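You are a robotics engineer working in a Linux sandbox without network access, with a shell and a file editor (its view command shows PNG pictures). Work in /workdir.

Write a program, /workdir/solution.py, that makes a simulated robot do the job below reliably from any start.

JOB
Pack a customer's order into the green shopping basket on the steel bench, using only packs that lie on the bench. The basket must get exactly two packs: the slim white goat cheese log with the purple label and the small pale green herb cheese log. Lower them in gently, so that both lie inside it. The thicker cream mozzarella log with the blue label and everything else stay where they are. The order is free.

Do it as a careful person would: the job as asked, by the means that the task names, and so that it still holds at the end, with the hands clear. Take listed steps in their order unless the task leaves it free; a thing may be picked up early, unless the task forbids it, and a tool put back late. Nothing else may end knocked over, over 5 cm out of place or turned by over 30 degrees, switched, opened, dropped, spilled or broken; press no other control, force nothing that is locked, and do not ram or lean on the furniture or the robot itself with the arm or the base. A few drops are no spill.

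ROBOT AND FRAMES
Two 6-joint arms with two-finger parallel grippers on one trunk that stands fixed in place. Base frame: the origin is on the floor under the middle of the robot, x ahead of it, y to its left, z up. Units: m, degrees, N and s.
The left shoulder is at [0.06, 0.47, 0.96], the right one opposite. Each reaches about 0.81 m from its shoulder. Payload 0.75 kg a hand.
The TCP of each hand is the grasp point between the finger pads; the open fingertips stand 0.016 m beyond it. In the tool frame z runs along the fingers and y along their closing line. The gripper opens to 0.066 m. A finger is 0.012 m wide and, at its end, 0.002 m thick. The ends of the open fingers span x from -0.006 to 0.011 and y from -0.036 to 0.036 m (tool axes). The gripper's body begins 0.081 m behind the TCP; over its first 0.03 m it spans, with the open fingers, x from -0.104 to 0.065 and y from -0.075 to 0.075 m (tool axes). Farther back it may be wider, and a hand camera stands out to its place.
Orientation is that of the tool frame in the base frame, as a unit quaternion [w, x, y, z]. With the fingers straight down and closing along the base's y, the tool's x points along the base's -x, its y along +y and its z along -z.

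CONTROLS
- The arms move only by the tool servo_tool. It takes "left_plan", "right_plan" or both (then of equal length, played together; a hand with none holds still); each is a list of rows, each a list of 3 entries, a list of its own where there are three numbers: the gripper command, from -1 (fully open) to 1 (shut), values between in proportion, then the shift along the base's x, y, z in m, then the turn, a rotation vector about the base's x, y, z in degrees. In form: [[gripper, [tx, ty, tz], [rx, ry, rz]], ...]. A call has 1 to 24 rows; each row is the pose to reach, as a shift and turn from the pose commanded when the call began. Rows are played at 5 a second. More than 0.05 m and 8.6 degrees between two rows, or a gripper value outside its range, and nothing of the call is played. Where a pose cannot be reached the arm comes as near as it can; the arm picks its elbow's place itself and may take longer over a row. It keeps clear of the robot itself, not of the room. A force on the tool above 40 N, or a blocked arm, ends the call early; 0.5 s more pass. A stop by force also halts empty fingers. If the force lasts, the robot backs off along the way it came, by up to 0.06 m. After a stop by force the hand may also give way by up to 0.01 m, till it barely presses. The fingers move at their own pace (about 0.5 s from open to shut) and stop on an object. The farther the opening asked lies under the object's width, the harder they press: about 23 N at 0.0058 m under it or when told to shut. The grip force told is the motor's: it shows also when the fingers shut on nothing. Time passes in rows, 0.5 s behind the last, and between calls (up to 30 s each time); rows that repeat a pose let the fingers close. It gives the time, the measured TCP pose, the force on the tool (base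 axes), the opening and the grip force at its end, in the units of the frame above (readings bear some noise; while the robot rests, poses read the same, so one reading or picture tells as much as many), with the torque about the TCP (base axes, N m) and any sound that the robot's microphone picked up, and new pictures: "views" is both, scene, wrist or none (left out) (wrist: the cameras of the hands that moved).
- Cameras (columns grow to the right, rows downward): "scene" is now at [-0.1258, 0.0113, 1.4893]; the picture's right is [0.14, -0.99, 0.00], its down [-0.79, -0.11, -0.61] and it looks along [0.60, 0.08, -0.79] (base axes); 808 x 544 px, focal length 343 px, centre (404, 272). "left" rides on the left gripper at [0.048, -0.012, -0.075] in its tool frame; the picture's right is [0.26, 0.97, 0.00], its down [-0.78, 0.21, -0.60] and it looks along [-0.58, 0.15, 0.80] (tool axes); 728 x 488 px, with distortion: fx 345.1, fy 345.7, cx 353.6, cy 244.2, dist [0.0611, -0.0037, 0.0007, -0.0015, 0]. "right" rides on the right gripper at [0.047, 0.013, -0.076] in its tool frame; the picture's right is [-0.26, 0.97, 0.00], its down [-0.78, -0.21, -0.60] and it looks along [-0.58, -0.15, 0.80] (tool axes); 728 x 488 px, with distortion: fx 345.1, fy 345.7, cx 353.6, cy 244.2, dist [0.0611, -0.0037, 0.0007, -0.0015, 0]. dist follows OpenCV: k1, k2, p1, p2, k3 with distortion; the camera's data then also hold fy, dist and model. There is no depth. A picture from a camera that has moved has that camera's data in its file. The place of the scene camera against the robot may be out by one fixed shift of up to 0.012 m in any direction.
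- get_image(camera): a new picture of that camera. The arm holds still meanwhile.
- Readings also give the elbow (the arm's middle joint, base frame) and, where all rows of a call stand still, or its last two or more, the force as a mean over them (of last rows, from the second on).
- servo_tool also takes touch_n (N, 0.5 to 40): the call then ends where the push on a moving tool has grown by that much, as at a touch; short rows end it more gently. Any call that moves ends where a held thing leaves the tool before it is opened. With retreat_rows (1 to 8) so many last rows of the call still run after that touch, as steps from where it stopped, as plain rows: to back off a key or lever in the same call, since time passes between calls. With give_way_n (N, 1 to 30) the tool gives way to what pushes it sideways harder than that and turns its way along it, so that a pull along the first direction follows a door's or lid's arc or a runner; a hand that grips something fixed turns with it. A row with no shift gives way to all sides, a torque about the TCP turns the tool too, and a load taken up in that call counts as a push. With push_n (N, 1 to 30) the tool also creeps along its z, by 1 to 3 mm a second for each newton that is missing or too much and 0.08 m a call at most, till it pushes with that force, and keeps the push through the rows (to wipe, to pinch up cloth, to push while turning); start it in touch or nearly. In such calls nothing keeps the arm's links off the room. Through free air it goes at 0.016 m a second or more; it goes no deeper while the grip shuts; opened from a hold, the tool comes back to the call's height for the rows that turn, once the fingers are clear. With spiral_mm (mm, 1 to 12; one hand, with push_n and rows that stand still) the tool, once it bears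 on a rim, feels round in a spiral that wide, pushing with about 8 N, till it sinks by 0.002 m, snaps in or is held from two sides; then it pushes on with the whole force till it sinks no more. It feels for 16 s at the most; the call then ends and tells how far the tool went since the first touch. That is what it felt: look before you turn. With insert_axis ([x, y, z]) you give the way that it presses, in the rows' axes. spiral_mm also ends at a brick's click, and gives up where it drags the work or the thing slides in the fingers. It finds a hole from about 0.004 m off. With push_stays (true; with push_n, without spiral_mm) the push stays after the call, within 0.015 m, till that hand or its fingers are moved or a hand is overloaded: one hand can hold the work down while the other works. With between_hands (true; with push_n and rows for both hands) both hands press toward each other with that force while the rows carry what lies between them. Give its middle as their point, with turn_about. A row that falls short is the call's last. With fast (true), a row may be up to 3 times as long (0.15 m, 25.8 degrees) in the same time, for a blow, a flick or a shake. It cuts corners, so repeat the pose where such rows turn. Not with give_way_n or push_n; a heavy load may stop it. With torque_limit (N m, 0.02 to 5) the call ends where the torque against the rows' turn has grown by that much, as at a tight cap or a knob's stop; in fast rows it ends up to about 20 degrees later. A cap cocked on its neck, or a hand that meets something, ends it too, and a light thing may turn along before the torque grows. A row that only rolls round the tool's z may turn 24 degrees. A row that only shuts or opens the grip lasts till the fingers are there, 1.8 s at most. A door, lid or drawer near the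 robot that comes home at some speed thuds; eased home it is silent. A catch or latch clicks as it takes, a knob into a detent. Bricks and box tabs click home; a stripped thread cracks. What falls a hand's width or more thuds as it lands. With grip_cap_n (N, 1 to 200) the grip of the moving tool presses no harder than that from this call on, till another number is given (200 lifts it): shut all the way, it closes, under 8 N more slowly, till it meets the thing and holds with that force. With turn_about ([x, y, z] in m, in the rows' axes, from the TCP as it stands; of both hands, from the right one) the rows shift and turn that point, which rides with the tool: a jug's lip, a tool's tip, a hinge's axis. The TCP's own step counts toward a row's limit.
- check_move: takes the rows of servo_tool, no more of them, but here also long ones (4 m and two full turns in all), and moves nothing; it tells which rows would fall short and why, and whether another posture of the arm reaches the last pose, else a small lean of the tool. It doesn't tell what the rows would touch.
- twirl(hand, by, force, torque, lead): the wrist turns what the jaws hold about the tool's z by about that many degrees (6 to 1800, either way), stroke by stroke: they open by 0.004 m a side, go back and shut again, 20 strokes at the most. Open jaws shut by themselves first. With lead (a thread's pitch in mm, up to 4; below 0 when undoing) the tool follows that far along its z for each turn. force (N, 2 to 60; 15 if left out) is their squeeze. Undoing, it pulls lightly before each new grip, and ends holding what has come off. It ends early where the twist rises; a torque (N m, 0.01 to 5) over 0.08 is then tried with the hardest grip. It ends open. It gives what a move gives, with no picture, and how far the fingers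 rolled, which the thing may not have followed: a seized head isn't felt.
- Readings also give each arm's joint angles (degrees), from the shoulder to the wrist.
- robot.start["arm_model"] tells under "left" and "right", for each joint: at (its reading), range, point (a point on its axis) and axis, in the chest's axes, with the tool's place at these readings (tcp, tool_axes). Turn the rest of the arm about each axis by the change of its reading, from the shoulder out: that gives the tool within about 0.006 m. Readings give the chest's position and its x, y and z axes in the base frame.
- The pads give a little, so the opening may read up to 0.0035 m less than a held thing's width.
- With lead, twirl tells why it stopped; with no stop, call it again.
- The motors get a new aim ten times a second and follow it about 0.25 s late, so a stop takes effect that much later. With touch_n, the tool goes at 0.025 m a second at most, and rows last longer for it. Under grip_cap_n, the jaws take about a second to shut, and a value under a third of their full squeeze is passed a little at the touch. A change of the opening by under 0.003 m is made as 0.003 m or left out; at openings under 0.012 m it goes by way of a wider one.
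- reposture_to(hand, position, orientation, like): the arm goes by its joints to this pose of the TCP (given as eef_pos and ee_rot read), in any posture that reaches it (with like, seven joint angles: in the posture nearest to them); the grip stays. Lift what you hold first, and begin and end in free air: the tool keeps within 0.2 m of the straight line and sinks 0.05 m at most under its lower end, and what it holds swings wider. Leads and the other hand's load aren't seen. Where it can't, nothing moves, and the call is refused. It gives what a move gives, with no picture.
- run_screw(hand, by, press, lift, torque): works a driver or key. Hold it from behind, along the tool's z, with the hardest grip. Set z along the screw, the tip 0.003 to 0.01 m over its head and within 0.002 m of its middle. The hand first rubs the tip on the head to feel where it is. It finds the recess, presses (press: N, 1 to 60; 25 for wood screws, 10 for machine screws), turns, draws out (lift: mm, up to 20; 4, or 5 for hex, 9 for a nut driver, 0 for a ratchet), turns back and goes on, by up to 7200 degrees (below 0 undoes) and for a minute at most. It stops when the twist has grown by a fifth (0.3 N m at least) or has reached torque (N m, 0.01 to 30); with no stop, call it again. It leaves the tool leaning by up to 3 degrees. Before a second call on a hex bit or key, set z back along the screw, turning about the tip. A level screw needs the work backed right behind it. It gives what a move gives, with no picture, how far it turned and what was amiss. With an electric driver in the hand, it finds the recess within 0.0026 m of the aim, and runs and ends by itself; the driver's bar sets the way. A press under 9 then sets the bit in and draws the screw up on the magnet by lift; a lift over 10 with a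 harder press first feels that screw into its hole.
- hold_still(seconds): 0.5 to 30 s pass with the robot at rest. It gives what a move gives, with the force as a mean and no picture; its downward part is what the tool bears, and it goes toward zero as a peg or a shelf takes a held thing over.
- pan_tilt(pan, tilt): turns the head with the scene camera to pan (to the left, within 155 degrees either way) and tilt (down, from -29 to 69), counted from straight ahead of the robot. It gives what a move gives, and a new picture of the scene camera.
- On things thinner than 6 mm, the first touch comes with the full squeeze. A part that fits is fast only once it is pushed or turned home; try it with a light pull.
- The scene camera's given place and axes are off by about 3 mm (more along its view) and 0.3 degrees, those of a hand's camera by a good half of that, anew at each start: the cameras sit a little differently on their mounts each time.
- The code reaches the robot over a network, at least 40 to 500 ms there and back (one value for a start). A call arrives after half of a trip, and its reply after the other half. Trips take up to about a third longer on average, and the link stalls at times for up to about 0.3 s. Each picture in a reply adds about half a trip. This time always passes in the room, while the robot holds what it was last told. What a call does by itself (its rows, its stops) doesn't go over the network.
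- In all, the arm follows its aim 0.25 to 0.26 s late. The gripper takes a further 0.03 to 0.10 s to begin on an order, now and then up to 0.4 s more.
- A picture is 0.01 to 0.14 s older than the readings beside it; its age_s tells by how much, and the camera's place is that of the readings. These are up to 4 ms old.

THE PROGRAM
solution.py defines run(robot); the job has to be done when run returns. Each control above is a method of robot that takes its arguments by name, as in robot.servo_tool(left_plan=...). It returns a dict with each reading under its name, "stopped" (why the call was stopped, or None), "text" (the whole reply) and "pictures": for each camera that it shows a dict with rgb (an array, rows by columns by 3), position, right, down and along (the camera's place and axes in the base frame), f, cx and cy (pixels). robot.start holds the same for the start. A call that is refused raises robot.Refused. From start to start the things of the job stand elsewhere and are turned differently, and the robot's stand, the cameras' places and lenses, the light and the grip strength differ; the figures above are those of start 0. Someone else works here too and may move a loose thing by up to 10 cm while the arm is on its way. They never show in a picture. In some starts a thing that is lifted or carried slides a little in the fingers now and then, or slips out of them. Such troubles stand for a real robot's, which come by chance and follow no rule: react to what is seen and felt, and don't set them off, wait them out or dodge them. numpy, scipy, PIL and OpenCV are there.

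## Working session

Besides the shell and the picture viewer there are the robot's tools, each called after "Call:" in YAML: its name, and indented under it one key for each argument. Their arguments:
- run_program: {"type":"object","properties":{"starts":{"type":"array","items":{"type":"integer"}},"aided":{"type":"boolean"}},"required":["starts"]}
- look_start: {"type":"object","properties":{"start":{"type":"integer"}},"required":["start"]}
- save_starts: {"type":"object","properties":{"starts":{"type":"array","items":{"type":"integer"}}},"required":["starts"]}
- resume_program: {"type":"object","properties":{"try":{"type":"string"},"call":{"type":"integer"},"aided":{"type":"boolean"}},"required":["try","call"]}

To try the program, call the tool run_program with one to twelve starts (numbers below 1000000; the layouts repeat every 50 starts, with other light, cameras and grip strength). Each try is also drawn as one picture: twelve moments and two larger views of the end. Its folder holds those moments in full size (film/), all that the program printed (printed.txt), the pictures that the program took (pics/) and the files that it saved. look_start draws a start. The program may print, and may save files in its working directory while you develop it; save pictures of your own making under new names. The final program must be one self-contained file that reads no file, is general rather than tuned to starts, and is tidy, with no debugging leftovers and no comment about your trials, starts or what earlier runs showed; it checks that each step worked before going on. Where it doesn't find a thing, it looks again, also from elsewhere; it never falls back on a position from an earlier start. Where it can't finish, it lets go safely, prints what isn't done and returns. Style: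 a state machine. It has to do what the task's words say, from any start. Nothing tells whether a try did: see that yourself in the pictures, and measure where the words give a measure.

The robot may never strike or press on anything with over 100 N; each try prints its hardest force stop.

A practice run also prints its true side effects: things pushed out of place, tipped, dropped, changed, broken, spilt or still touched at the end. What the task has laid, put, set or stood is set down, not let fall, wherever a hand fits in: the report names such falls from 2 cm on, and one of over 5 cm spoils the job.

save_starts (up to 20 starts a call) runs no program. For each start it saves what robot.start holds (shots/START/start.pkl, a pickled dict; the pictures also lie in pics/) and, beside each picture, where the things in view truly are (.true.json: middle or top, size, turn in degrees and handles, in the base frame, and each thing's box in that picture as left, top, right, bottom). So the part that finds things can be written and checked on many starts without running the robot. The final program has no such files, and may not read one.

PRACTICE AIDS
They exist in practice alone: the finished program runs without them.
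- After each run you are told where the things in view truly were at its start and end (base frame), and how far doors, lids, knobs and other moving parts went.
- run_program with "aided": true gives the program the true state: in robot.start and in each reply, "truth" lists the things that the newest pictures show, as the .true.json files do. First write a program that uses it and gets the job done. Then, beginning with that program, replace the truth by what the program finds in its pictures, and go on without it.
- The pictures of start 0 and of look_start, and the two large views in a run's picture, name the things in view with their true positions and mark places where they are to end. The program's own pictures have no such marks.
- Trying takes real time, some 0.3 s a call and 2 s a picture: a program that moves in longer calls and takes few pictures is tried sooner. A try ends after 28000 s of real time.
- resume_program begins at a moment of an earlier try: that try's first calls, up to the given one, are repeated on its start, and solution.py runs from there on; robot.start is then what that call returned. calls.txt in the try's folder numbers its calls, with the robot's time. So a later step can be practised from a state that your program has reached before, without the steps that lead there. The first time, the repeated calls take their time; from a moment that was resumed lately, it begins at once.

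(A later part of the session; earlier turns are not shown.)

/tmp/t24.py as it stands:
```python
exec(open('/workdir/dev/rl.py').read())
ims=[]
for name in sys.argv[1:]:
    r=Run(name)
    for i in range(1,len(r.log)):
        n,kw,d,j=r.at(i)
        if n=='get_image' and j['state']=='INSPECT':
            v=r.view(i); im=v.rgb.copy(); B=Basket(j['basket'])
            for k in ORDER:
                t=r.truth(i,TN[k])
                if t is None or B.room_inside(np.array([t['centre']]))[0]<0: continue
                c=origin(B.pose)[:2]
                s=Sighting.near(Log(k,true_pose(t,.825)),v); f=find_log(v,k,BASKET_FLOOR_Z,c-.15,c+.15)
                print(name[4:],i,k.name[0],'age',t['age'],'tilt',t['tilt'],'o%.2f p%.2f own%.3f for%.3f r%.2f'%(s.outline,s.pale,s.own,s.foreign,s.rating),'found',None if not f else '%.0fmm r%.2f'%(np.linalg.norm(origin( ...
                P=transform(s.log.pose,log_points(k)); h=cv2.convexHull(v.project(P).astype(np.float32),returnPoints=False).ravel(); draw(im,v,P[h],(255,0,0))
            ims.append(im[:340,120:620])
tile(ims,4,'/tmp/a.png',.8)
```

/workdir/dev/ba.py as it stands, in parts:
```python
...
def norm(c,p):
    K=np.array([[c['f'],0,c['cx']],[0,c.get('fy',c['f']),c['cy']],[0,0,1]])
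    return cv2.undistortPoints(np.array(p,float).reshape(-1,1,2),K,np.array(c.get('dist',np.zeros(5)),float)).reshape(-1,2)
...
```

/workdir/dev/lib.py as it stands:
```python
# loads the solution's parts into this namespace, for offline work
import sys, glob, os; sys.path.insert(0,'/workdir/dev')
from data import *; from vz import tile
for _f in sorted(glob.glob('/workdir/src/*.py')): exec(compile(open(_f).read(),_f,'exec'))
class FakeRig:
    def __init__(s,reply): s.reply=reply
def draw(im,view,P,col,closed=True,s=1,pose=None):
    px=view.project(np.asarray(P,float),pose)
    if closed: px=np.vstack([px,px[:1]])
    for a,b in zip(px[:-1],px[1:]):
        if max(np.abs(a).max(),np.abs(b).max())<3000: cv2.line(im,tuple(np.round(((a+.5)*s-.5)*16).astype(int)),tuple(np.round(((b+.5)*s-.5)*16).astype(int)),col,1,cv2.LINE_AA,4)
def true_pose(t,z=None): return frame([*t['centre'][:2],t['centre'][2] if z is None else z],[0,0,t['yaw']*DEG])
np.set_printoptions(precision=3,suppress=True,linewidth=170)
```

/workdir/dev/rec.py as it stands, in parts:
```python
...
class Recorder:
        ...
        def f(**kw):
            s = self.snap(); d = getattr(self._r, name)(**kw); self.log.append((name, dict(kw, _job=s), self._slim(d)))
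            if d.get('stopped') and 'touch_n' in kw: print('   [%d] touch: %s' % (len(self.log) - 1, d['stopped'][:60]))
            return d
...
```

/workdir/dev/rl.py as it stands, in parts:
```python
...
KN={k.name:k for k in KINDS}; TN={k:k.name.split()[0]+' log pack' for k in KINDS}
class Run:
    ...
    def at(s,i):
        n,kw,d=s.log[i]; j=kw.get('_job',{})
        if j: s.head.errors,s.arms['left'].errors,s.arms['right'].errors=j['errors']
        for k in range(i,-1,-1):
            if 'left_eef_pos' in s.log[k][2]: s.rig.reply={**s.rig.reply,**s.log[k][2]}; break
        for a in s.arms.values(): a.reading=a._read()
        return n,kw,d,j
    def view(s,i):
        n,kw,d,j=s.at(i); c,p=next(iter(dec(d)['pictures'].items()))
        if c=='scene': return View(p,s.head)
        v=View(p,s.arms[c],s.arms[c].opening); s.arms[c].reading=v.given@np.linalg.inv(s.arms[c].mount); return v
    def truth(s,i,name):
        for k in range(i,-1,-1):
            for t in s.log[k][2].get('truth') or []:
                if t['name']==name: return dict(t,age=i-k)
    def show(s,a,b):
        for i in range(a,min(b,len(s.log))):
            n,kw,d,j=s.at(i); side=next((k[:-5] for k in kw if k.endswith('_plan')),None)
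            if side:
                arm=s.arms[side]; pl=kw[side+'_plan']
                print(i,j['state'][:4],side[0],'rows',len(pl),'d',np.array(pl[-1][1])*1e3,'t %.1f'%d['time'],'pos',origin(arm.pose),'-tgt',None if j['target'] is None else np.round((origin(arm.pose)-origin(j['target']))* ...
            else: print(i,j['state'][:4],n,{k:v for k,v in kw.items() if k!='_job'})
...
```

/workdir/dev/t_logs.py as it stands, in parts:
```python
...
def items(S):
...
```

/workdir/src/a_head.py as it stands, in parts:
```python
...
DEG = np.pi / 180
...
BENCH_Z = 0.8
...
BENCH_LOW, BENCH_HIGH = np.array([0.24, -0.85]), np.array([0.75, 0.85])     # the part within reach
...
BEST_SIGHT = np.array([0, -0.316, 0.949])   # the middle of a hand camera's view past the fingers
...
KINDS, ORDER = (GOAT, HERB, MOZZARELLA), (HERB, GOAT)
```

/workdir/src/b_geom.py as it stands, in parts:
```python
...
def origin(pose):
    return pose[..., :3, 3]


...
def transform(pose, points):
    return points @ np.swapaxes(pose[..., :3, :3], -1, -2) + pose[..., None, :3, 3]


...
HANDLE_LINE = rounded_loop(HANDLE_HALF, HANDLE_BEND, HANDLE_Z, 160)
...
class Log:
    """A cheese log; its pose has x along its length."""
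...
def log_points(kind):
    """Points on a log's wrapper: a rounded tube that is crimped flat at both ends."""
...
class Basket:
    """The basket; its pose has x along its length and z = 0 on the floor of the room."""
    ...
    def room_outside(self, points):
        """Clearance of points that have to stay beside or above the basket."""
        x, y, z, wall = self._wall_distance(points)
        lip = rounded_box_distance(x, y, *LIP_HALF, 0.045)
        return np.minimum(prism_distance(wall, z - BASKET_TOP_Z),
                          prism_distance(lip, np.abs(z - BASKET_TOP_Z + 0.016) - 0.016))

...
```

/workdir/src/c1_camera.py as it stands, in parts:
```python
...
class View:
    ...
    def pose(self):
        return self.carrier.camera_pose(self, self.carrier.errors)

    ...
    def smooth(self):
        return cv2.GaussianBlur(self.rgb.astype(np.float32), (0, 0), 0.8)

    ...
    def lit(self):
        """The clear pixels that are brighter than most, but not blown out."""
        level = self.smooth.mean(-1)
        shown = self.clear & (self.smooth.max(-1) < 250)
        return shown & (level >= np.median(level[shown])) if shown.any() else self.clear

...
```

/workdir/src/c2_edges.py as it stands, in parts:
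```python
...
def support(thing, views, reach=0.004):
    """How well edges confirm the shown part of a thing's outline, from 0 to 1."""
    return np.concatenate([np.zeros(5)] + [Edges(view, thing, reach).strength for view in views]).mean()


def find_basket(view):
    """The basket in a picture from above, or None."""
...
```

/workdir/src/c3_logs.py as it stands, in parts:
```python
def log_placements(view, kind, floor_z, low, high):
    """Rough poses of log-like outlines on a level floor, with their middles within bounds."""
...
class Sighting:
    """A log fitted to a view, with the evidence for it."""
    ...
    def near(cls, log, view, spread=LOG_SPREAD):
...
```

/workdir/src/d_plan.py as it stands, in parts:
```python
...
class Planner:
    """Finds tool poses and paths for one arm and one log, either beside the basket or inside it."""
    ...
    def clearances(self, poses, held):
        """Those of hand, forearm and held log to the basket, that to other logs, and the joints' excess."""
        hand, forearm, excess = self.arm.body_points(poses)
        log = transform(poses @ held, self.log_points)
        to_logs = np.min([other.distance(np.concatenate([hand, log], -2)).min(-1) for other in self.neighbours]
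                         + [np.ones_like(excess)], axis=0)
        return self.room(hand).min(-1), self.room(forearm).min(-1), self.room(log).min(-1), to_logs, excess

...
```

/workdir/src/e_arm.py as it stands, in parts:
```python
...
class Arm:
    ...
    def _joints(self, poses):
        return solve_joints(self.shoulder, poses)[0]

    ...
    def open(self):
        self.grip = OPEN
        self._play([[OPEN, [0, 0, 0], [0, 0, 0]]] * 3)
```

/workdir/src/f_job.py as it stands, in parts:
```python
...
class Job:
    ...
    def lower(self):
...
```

View /tmp/a.png

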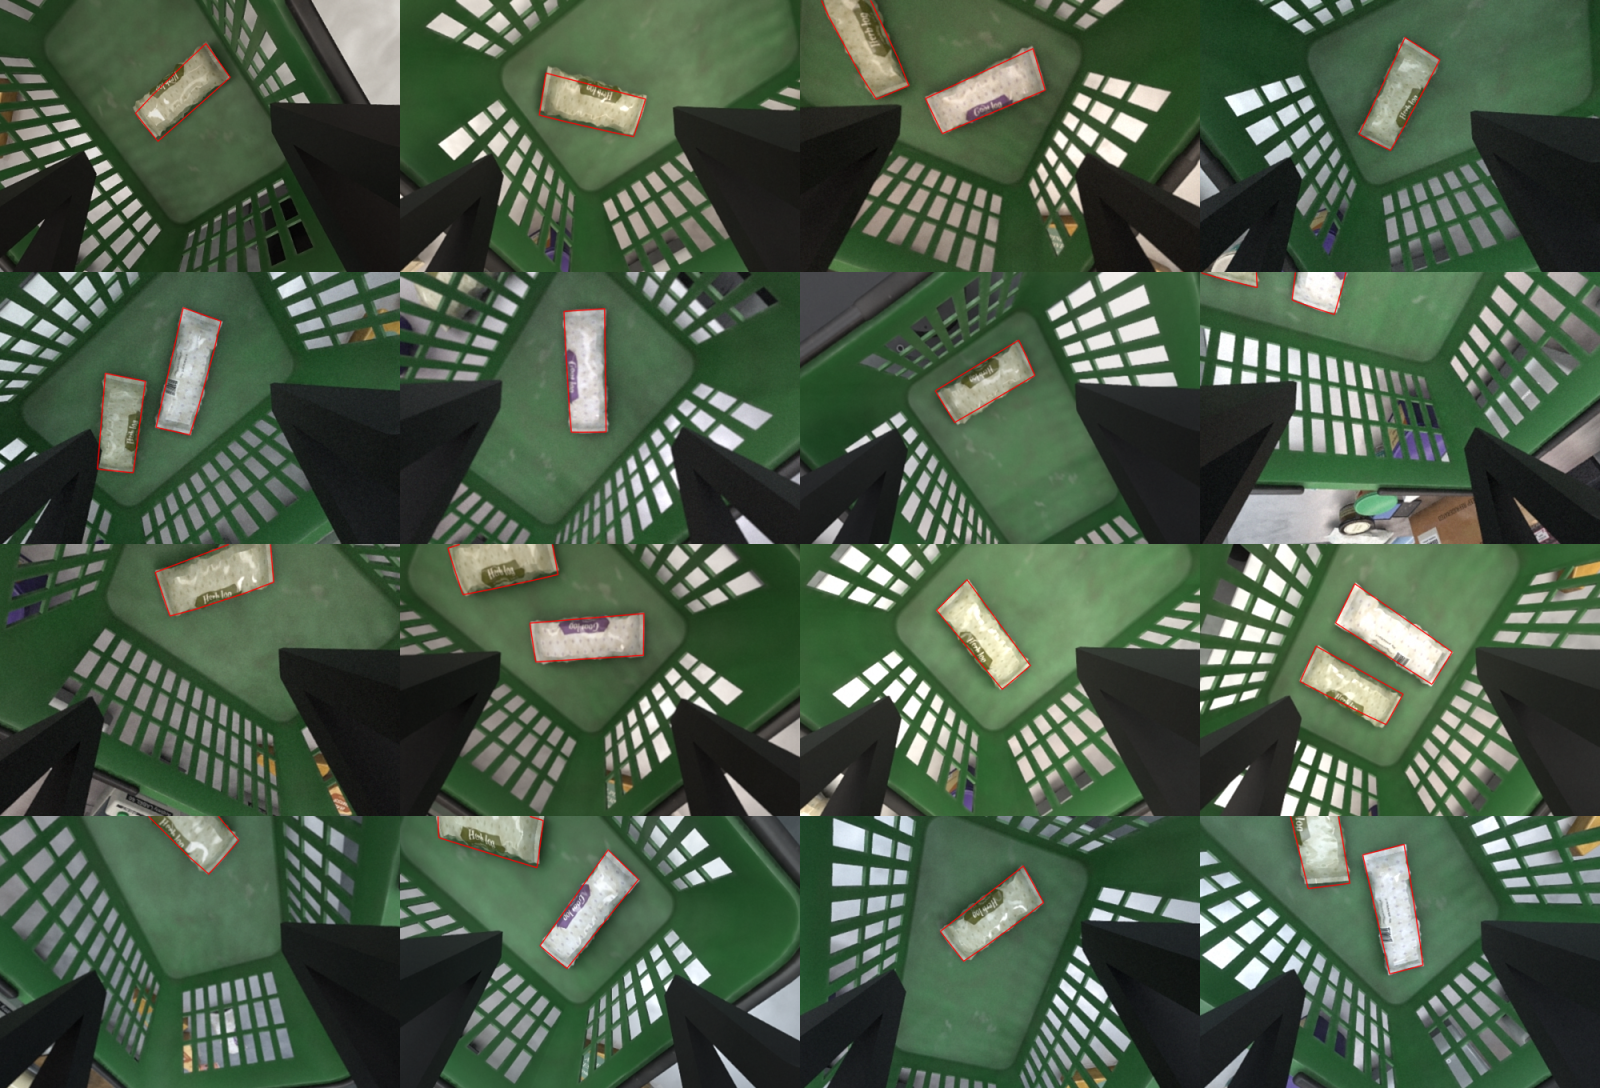

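```bash
cd /workdir && python3 - <<'E'
import re
p='src/c1_camera.py'; s=open(p).read()
s=s.replace('''        """The clear pixels that are brighter than most, but not blown out."""
        level = self.smooth.mean(-1)
        shown = self.clear & (self.smooth.max(-1) < 250)
''','''        """The clear pixels that are brighter than most, but neither blown out nor the basket's."""
        level = self.smooth.mean(-1)
        shown = self.clear & (self.smooth.max(-1) < 250) & (self.green < 0.2)
''')
open(p,'w').write(s)
E
cat > /tmp/t25.py <<'E'
exec(open('/workdir/dev/rl.py').read())
from multiprocessing import Pool
def one(name):
    r=Run(name); out=[]; seen=set()
    for i in range(1,len(r.log)):
        n,kw,d,j=r.at(i)
        if n=='get_image' and j['state']=='SEARCH':
            v=r.view(i); B=Basket(j['basket'])
            sight=v.pose[:3,:3]@BEST_SIGHT; spot=(origin(v.pose)+sight*(BENCH_Z-v.pose[2,3])/sight[2])[:2]
            T={k:r.truth(i,TN[k]) for k in KINDS}
            key=(tuple(np.round(spot/.03)),str([t and t['centre'] for t in T.values()]))
            if key in seen: continue
            seen.add(key)
            low,high=np.maximum(spot-.22,BENCH_LOW),np.minimum(spot+.22,BENCH_HIGH)
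            for k in ORDER:
                for p in log_placements(v,k,BENCH_Z,low,high):
                    s=Sighting.near(Log(k,p),v); c=origin(s.log.pose)
                    who=[kk.name[0] for kk,t in T.items() if t and np.linalg.norm(c[:2]-t['centre'][:2])<.06]
                    true=T[k] and np.linalg.norm(c[:2]-T[k]['centre'][:2])<.015
                    if B.room_outside(c[None])[0]<0 : continue
                    if true or (not who and s.pale>.5 and s.outline>.22): out.append((bool(true),s.outline,'%s %d %s (%.2f %.2f) p%.2f own%.3f for%.3f tilt %s'%(name[2:],i,k.name[0],c[0],c[1],s.pale,s.own,s.foreign,T[k] and T[k]['tilt'])))
    return out
names=[os.path.basename(x) for x in sorted(glob.glob('/workdir/runs/01[123]_*'))]
R=sum(Pool(2).map(one,names),[])
print('true, weakest'); [print(' %.2f'%o,t) for tr,o,t in sorted([x for x in R if x[0]],key=lambda x:x[1])[:16]]
print('false, strongest'); [print(' %.2f'%o,t) for tr,o,t in sorted([x for x in R if not x[0]],key=lambda x:-x[1])[:22]]
print(len([x for x in R if x[0]]))
E
time OMP_NUM_THREADS=1 OPENBLAS_NUM_THREADS=1 python3 /tmp/t25.py; python3 /tmp/t24.py 013_start0 013_start5 013_start6 013_start9
```

```text
true, weakest
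 0.30 2_start9 86 h (0.55 -0.45) p0.85 own0.000 for0.005 tilt 180
 0.34 1_start9 54 h (0.39 -0.34) p0.88 own0.090 for0.000 tilt 0
 0.34 3_start6 39 h (0.50 -0.25) p0.84 own0.128 for0.000 tilt 0
 0.35 3_start6 42 g (0.43 0.34) p0.84 own0.109 for0.000 tilt 0
 0.36 2_start11 54 h (0.42 -0.32) p0.89 own0.084 for0.000 tilt 0
 0.37 3_start3 42 g (0.31 0.28) p0.78 own0.121 for0.000 tilt 0
 0.37 3_start8 42 g (0.37 0.36) p0.88 own0.067 for0.000 tilt 0
 0.38 3_start2 42 g (0.35 0.40) p0.88 own0.076 for0.000 tilt 0
 0.39 3_start5 70 h (0.40 -0.17) p0.89 own0.094 for0.000 tilt 0
 0.39 2_start9 65 h (0.54 -0.45) p0.91 own0.000 for0.000 tilt 180
 0.39 3_start8 89 g (0.37 0.36) p0.84 own0.113 for0.000 tilt 0
 0.39 3_start8 101 g (0.37 0.36) p0.92 own0.053 for0.000 tilt 0
 0.39 3_start5 54 h (0.40 -0.18) p0.84 own0.129 for0.000 tilt 0
 0.40 3_start2 80 h (0.46 -0.24) p0.91 own0.065 for0.000 tilt 0
 0.40 3_start8 83 g (0.37 0.36) p0.88 own0.068 for0.000 tilt 0
 0.41 2_start9 71 g (0.40 0.23) p0.87 own0.061 for0.000 tilt 0
false, strongest
 0.44 3_start5 42 h (0.58 0.28) p0.56 own0.011 for0.000 tilt 0
 0.44 3_start0 170 g (0.43 0.17) p0.58 own0.000 for0.000 tilt 180
 0.44 3_start5 42 g (0.58 0.27) p0.56 own0.000 for0.011 tilt 0
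 0.42 3_start8 83 g (0.59 0.22) p0.59 own0.000 for0.005 tilt 0
 0.42 3_start8 83 h (0.59 0.23) p0.59 own0.005 for0.000 tilt 0
 0.40 2_start11 42 g (0.58 0.17) p0.54 own0.000 for0.010 tilt 0
 0.40 3_start8 42 g (0.59 0.22) p0.59 own0.000 for0.005 tilt 0
 0.40 2_start11 42 h (0.58 0.18) p0.55 own0.010 for0.000 tilt 0
 0.40 1_start11 42 h (0.58 0.18) p0.54 own0.010 for0.000 tilt 0
 0.40 3_start8 42 h (0.59 0.23) p0.59 own0.005 for0.000 tilt 0
 0.40 1_start11 42 g (0.58 0.17) p0.55 own0.000 for0.011 tilt 0
 0.40 2_start9 119 h (0.72 0.58) p0.97 own0.000 for0.000 tilt 180
 0.39 3_start11 42 h (0.58 0.18) p0.55 own0.010 for0.000 tilt 0
 0.39 3_start11 42 g (0.58 0.17) p0.56 own0.000 for0.010 tilt 0
 0.38 2_start9 89 h (0.72 0.58) p0.97 own0.000 for0.000 tilt 180
 0.38 2_start11 42 h (0.59 0.22) p0.61 own0.006 for0.000 tilt 0
 0.37 1_start11 42 h (0.59 0.22) p0.61 own0.007 for0.000 tilt 0
 0.37 3_start8 98 g (0.72 -0.54) p0.72 own0.000 for0.001 tilt 0
 0.37 3_start8 128 g (0.72 -0.54) p0.72 own0.000 for0.001 tilt 0
 0.36 3_start9 42 h (0.46 0.21) p0.91 own0.000 for0.044 tilt 0
 0.36 2_start9 42 h (0.46 0.21) p0.90 own0.000 for0.049 tilt 0
 0.36 3_start11 42 h (0.59 0.22) p0.62 own0.006 for0.000 tilt 0
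47
start0 80 h age 0 tilt 0 o0.44 p0.88 own0.036 for0.000 r0.11 found 5mm r0.14
start5 200 g age 0 tilt 0 o0.55 p0.90 own0.059 for0.000 r0.22 found 1mm r0.22
start6 80 h age 0 tilt 0 o0.50 p0.86 own0.076 for0.000 r0.17 found 8mm r0.19
start6 141 h age 0 tilt 0 o0.33 p0.87 own0.000 for0.000 r-0.08 found None
start6 141 g age 0 tilt 0 o0.39 p0.94 own0.028 for0.000 r0.06 found 4mm r0.06
start9 80 h age 0 tilt 0 o0.53 p0.91 own0.066 for0.000 r0.20 found 7mm r0.20
start9 138 h age 0 tilt 0 o0.58 p0.94 own0.047 for0.000 r0.25 found 6mm r0.24
start9 138 g age 0 tilt 180 o0.60 p0.99 own0.000 for0.000 r0.19 found 5mm r0.19
real	0m42.486s
user	1m7.628s
sys	0m1.083s
```

```bash
cd /workdir && sed -i 's/(not who and s.pale>.5 and s.outline>.22)/(not who and s.pale>.7 and s.outline>.22 and s.foreign<.008 and c[0]<.68)/; s/for tr,o,t in sorted(\[x for x in R if x\[0\]\],key=lambda x:x\[1\])\[:16\]/for tr,o,t in sorted([x for x in R if x[0]],key=lambda x:x[2].split(") p")[1])[:5]/' /tmp/t25.py && OMP_NUM_THREADS=1 OPENBLAS_NUM_THREADS=1 python3 /tmp/t25.py; cat > /tmp/t26.py <<'E'
exec(open('/workdir/dev/rl.py').read())
for name in [os.path.basename(x) for x in sorted(glob.glob('/workdir/runs/013_*'))]:
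    r=Run(name); line=name[4:]
    for i in range(1,len(r.log)):
        n,kw,d,j=r.at(i)
        if n=='get_image' and j['state'] in('APPROACH','GRASP') and len(line)<200:
            v=r.view(i); k=KN[j['kind']]; t=r.truth(i,TN[k]); s=Sighting.near(Log(k,true_pose(t)),v)
            line+=' %s%s o%.2f p%.2f l%d'%('|' if j['state']=='APPROACH' else '',k.name[0],s.outline,s.pale,s.labelled)
    print(line)
E
python3 /tmp/t26.py
```

```text
true, weakest
 0.37 3_start3 42 g (0.31 0.28) p0.78 own0.121 for0.000 tilt 0
 0.47 3_start10 42 g (0.49 0.33) p0.80 own0.124 for0.000 tilt 0
 0.35 3_start6 42 g (0.43 0.34) p0.84 own0.109 for0.000 tilt 0
 0.39 3_start8 89 g (0.37 0.36) p0.84 own0.113 for0.000 tilt 0
 0.52 3_start10 91 g (0.49 0.33) p0.84 own0.118 for0.000 tilt 0
false, strongest
 0.35 2_start9 42 g (0.46 0.20) p0.91 own0.044 for0.000 tilt 0
 0.35 1_start9 42 g (0.46 0.20) p0.90 own0.053 for0.000 tilt 0
 0.33 2_start9 65 h (0.26 -0.62) p0.99 own0.000 for0.000 tilt 180
 0.31 2_start9 74 h (0.25 -0.34) p0.76 own0.000 for0.000 tilt 180
 0.29 3_start10 91 g (0.50 0.24) p0.91 own0.026 for0.000 tilt 0
 0.29 3_start10 39 g (0.39 -0.45) p0.95 own0.000 for0.002 tilt 0
 0.28 2_start9 74 g (0.25 -0.35) p0.76 own0.000 for0.000 tilt 0
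 0.28 3_start0 42 h (0.31 0.50) p0.72 own0.000 for0.000 tilt 0
 0.27 3_start0 42 g (0.31 0.51) p0.70 own0.000 for0.000 tilt 0
 0.27 3_start8 77 g (0.63 -0.37) p0.70 own0.073 for0.000 tilt 0
 0.27 2_start11 54 g (0.62 -0.42) p0.71 own0.013 for0.000 tilt 0
 0.26 3_start0 146 h (0.31 -0.43) p0.84 own0.000 for0.000 tilt 0
 0.26 3_start0 146 g (0.31 -0.42) p0.79 own0.000 for0.000 tilt 180
 0.26 2_start11 84 g (0.57 -0.51) p0.82 own0.000 for0.000 tilt 0
 0.25 2_start11 69 g (0.38 -0.26) p0.74 own0.000 for0.000 tilt 0
 0.25 2_start9 80 g (0.25 -0.73) p0.99 own0.000 for0.000 tilt 0
 0.24 1_start11 54 g (0.62 -0.42) p0.72 own0.014 for0.000 tilt 0
 0.23 2_start9 80 h (0.26 -0.64) p0.97 own0.000 for0.000 tilt 180
 0.23 3_start0 146 h (0.31 -0.56) p0.99 own0.000 for0.000 tilt 0
 0.23 2_start9 80 g (0.26 -0.65) p0.97 own0.000 for0.000 tilt 0
 0.22 3_start0 146 g (0.31 -0.53) p0.99 own0.000 for0.000 tilt 180
 0.22 3_start10 42 g (0.54 0.38) p0.85 own0.010 for0.000 tilt 0
47
start0 |h o0.46 p0.90 l1 h o0.46 p0.90 l1 h o0.42 p0.90 l1 |g o0.47 p0.84 l1 g o0.45 p0.84 l1 g o0.47 p0.84 l1
start10 |h o0.48 p0.92 l1 h o0.47 p0.93 l1 h o0.47 p0.93 l1 |g o0.41 p0.83 l1 |g o0.43 p0.83 l1 g o0.43 p0.82 l1 g o0.43 p0.83 l1
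start11 |h o0.47 p0.91 l1 h o0.48 p0.93 l1 h o0.48 p0.92 l1 |g o0.46 p0.90 l1 g o0.46 p0.93 l1 g o0.46 p0.93 l1
start2 |h o0.49 p0.84 l1 h o0.47 p0.83 l1 h o0.47 p0.88 l1 |h o0.41 p0.89 l1 h o0.42 p0.94 l1 |h o0.44 p0.84 l1 h o0.48 p0.84 l1 h o0.48 p0.87 l1 |g o0.46 p0.86 l1 g o0.46 p0.88 l1 g o0.43 p0.89 l1
start3 |h o0.44 p0.91 l1 h o0.45 p0.90 l1 h o0.43 p0.87 l1 |g o0.49 p0.88 l1 g o0.43 p0.92 l1 g o0.44 p0.93 l1
start5 |h o0.46 p0.92 l1 h o0.29 p0.58 l1 |h o0.44 p0.91 l1 h o0.43 p0.91 l1 h o0.44 p0.91 l1 |h o0.44 p0.91 l1 h o0.45 p0.91 l1 |h o0.44 p0.91 l1 h o0.45 p0.91 l1 h o0.46 p0.90 l1 |h o0.46 p0.90 l1 h o0.46 p0.91 l1
start6 |h o0.42 p0.89 l1 h o0.40 p0.94 l1 h o0.42 p0.92 l1 |g o0.44 p0.88 l1 g o0.44 p0.90 l1 g o0.43 p0.91 l1 |g o0.45 p0.87 l1 g o0.44 p0.90 l1 g o0.44 p0.92 l1
start7 |h o0.44 p0.90 l1 h o0.44 p0.85 l1 h o0.43 p0.82 l1 |g o0.46 p0.83 l1 g o0.46 p0.80 l1 g o0.47 p0.82 l1
start8 |h o0.47 p0.91 l1 h o0.46 p0.94 l1 h o0.45 p0.93 l1 |g o0.47 p0.82 l1 g o0.47 p0.81 l1 g o0.46 p0.82 l1
start9 |h o0.45 p0.89 l1 h o0.45 p0.93 l1 h o0.43 p0.92 l1 |g o0.46 p0.82 l1 g o0.44 p0.90 l1 g o0.45 p0.91 l1
```

```bash
cd /workdir && cat > /tmp/t27.py <<'E'
exec(open('/workdir/dev/rl.py').read())
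for name in [os.path.basename(x) for x in sorted(glob.glob('/workdir/runs/013_*'))]:
    r=Run(name)
    for i in range(1,len(r.log)):
        n,kw,d,j=r.at(i)
        if j['state']=='RELEASE' and r.log[i-1][1]['_job']['state']=='LOWER':
            arm=r.arms[j['arm']]; J=arm._joints(np.array(j['way']))/DEG; L=j['target']@j['held']; k=KN[j['kind']]
            P=Planner(arm,k,Basket(j['basket']).room_inside); c=P.clearances(np.array(j['way']),j['held'])
            print(name[4:],k.name[0],j['arm'][0],'gap %.0f'%((L[2,3]-.825)*1e3),'tgt',np.round(arm._joints(j['target'])/DEG),'elbow',np.round(J[::3,2]),'off %.1f'%(arm.errors[2]/DEG),'pitch',np.round(J[::4,4]),'min hand %.0f fore %.0f log %.0f'%tuple(x.min()*1e3 for x in c[:3]),'low %.3f'%transform(j['way'][-1]@j['held'],log_points(k))[:,2].min())
r=Run('013_start0'); r.show(135,142); print(r.log[137][2]['text'][:600])
E
python3 /tmp/t27.py
```

```text
start0 h r gap 21 tgt [ 45.  52.  49. -11.  68. -41.] elbow [46. 43. 39. 35. 29.] off 0.3 pitch [72. 80. 86. 92.] min hand 24 fore 20 log 16 low 1.098
start0 g r gap 16 tgt [ 47.  47.  58.  -0.  71. -44.] elbow [55. 44. 35. 28. 25.] off 0.3 pitch [ 76.  87.  97. 104.] min hand 17 fore 29 log 24 low 1.101
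start10 h r gap 0 tgt [ 43.  51.  54.   2.  78. -78.] elbow [51. 57. 56. 49. 28.] off -0.6 pitch [ 82.  82.  89. 108.] min hand 32 fore 25 log 36 low 1.102
start10 g l gap 9 tgt [-46.  45.  63.   0.  67. -47.] elbow [61. 49. 39. 31. 26.] off 0.2 pitch [ 71.  83.  95. 107.] min hand 20 fore 28 log 13 low 1.098
start11 h r gap 0 tgt [49. 32. 89. -1. 60. 84.] elbow [88. 81. 72. 58. 33.] off 0.1 pitch [ 64.  78.  95. 118.] min hand 34 fore 51 log 29 low 1.105
start11 g r gap 0 tgt [41. 49. 57. -2. 72. 68.] elbow [54. 55. 52. 44. 25.] off 0.1 pitch [ 77.  82.  91. 107.] min hand 36 fore 35 log 41 low 1.102
start2 h r gap 0 tgt [51. 52. 51. -2. 83. 10.] elbow [49. 46. 42. 37. 27.] off -0.4 pitch [ 87.  93. 101. 112.] min hand 29 fore 22 log 26 low 1.097
start2 g l gap 0 tgt [-46.  39.  76.   1.  66.  -3.] elbow [75. 69. 61. 49. 24.] off 0.3 pitch [ 70.  83.  97. 118.] min hand 36 fore 45 log 31 low 1.103
start3 h r gap 0 tgt [ 41.  34.  85.   0.  62. -87.] elbow [83. 79. 70. 56. 28.] off 0.4 pitch [ 66.  78.  94. 119.] min hand 33 fore 49 log 28 low 1.105
start3 g r gap 0 tgt [ 49.  50.  55.   5.  73. 102.] elbow [52. 55. 53. 45. 26.] off 0.4 pitch [ 77.  82.  91. 106.] min hand 37 fore 33 log 45 low 1.098
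start5 g l gap 0 tgt [ -56.   50.   55.    5.   76. -101.] elbow [53. 54. 51. 43. 24.] off 0.4 pitch [ 80.  85.  94. 110.] min hand 35 fore 26 log 31 low 1.101
start6 h r gap 0 tgt [ 56.  49.  59.   8.  83. 145.] elbow [57. 44. 34. 28. 27.] off 0.0 pitch [ 87. 102. 113. 119.] min hand 18 fore 27 log 32 low 1.097
start6 g l gap 11 tgt [-57.  48.  59.  10.  64.  29.] elbow [56. 57. 54. 46. 26.] off 0.3 pitch [68. 70. 79. 98.] min hand 34 fore 27 log 19 low 1.095
start7 h r gap 0 tgt [47. 41. 72.  1. 67. 85.] elbow [70. 67. 61. 50. 24.] off -0.2 pitch [ 72.  81.  93. 114.] min hand 36 fore 41 log 30 low 1.104
start7 g l gap 0 tgt [-50.  50.  55.   2.  78.  -5.] elbow [52. 53. 49. 42. 24.] off -0.0 pitch [ 83.  90.  99. 113.] min hand 34 fore 27 log 28 low 1.096
start9 h r gap 0 tgt [38. 40. 74. -2. 66. 41.] elbow [73. 67. 60. 48. 24.] off 0.3 pitch [ 70.  82.  96. 117.] min hand 28 fore 37 log 34 low 1.105
start9 g r gap 0 tgt [44. 53. 50.  4. 78. 43.] elbow [48. 48. 45. 39. 25.] off 0.3 pitch [ 82.  88.  96. 109.] min hand 29 fore 22 log 27 low 1.103
135 RELE get_image {'camera': 'scene'}
136 RELE r rows 3 d [0. 0. 0.] t 216.5 pos [ 0.442 -0.055  0.842] -tgt [-0.1  0.4  0. ] F [-3.4, -3.0, 3.3] w 0.0659 g 0.0 
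137 RELE r rows 18 d [-24.443 -16.675 304.261] t 220.1 pos [ 0.443 -0.055  1.083] -tgt [  1.2   0.3 240.3] F [8.2, 8.7, 0.1] w 0.0659 g 0.0 
138 RECO r rows 3 d [0. 0. 0.] t 221.3 pos [ 0.443 -0.055  1.083] -tgt [  1.1   0.3 240.3] F [8.2, 8.4, -1.4] w 0.0659 g 0.1 
139 RECO r rows 5 d [-24.667 -18.09   46.922] t 222.9 pos [ 0.42  -0.07   1.128] -tgt [-22.1 -15.6 285.4] F [3.0, 3.2, -5.6] w 0.0659 g 0.1 
140 RECO l rows 3 d [  8.573  -5.819 -20.279] t 224.1 pos [0.221 0.55  1.159] -tgt [-220.4  604.5  316.9] F [7.5, 6.7, 11.0] w 0.0659 g 0.0 
141 RECO r rows 18 d [-204.206 -472.843   24.897] t 228.2 pos [ 0.216 -0.555  1.177] -tgt [-225.7 -500.5  334.5] F [9.6, -3.5, 9.3] w 0.0659 g 0.1 
time: 220.1
left_eef_pos: [0.2116, 0.5538, 1.1787]
left_ee_rot: [0.004, 0.058, 0.998, -0.007]
left_wrist_force: [2.7, 2.3, 1.7]
left_moment: [-0.01, -0.06, -0.02]
left_width: 0.0659
left_gripper_force: 0.1
left_joint angles: [-30.0, -29.8, 0.0, 94.4, 1.0, 115.5, -36.2]
left_elbow: [-0.024, 0.4209, 1.25]
right_eef_pos: [0.4427, -0.0589, 1.0822]
right_ee_rot: [-0.115, 0.711, -0.694, 0.009]
right_wrist_force: [8.2, 8.7, 0.1]
right_moment: [0.11, 0.03, 0.06]
right_width: 0.0659
right_gripper_force: 0.0
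right_joint angles: [47.6, 45.8, 0.0, 14.2, -1.6, 106.9, -44.4]
right_elbow: [0.233, -0.281, 1.1
```

```bash
cd /workdir && cat > /tmp/t28.py <<'E'
exec(open('/workdir/dev/rl.py').read())
for name in [os.path.basename(x) for x in sorted(glob.glob('/workdir/runs/013_*'))]:
    r=Run(name); line=name[4:]
    for i in range(1,len(r.log)):
        n,kw,d,j=r.at(i)
        if n=='get_image' and kw['camera']=='scene' and len(line)<230:
            v=r.view(i); B=Basket(j['basket']); f=find_basket(v)
            if f:
                a=transform(B.pose,HANDLE_LINE); b=transform(f.pose,HANDLE_LINE); dd=np.linalg.norm((a[:,None]-b[None])[...,:2],axis=-1).min(1).max()
            line+=' %s s%.2f %s|'%(j['state'][:2].lower(),support(B,[v]),'-' if not f else '%.0f'%(dd*1e3))
    print(line)
E
time python3 /tmp/t28.py
```

```text
start0 li s0.68 1| li s0.69 1| li s0.69 1| lo s0.57 1| lo s0.59 2| re s0.57 2| li s0.63 1| li s0.63 1| li s0.63 1| ha s0.42 -| ha s0.53 2| lo s0.52 2| lo s0.58 2| re s0.58 1| fi s0.64 1|
start10 li s0.70 1| li s0.70 1| li s0.70 1| lo s0.60 2| lo s0.61 2| re s0.62 2| li s0.70 1| li s0.70 1| li s0.70 1| lo s0.63 1| lo s0.59 1| re s0.59 1| fi s0.70 1|
start11 li s0.75 0| li s0.75 0| li s0.74 0| lo s0.58 1| lo s0.66 1| re s0.63 1| li s0.72 0| li s0.73 0| li s0.72 0| ha s0.60 0| ha s0.62 0| lo s0.63 0| lo s0.70 0| re s0.69 0| fi s0.72 0|
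start2 li s0.75 1| li s0.75 1| li s0.75 1| li s0.75 1| li s0.74 1| lo s0.62 1| lo s0.65 1| re s0.67 1| li s0.74 1| li s0.74 1| li s0.74 0| lo s0.65 1| lo s0.65 1| re s0.66 1| fi s0.74 1|
start3 li s0.72 0| li s0.72 0| li s0.72 1| lo s0.63 1| lo s0.63 1| re s0.65 1| li s0.72 0| li s0.72 1| li s0.72 1| ha s0.70 1| ha s0.67 1| lo s0.66 1| lo s0.63 1| re s0.63 1| fi s0.72 1|
start5 li s0.70 0| li s0.69 1| li s0.69 0| lo s0.51 0| lo s0.60 1| re s0.60 1| fi s0.67 0|
start6 li s0.67 1| li s0.68 1| li s0.67 1| lo s0.49 1| lo s0.61 1| re s0.59 1| li s0.67 1| li s0.67 1| li s0.67 1| li s0.67 1| lo s0.59 1| lo s0.61 1| re s0.56 1| fi s0.61 0|
start7 li s0.77 0| li s0.77 0| li s0.76 0| lo s0.70 0| lo s0.66 0| re s0.68 0| li s0.76 0| li s0.76 0| li s0.77 0| lo s0.66 0| lo s0.66 1| re s0.67 1| fi s0.76 0|
start8 li s0.77 1| li s0.77 0| li s0.77 0| lo s0.71 1| lo s0.68 1| li s0.77 0| fi s0.77 0|
start9 li s0.80 1| li s0.79 1| li s0.79 1| lo s0.72 1| lo s0.69 1| re s0.70 1| li s0.79 1| li s0.79 1| li s0.79 1| ha s0.70 1| ha s0.56 1| lo s0.72 1| lo s0.72 1| re s0.71 1| fi s0.79 1|
real	0m52.214s
user	0m51.696s
sys	0m0.171s
```

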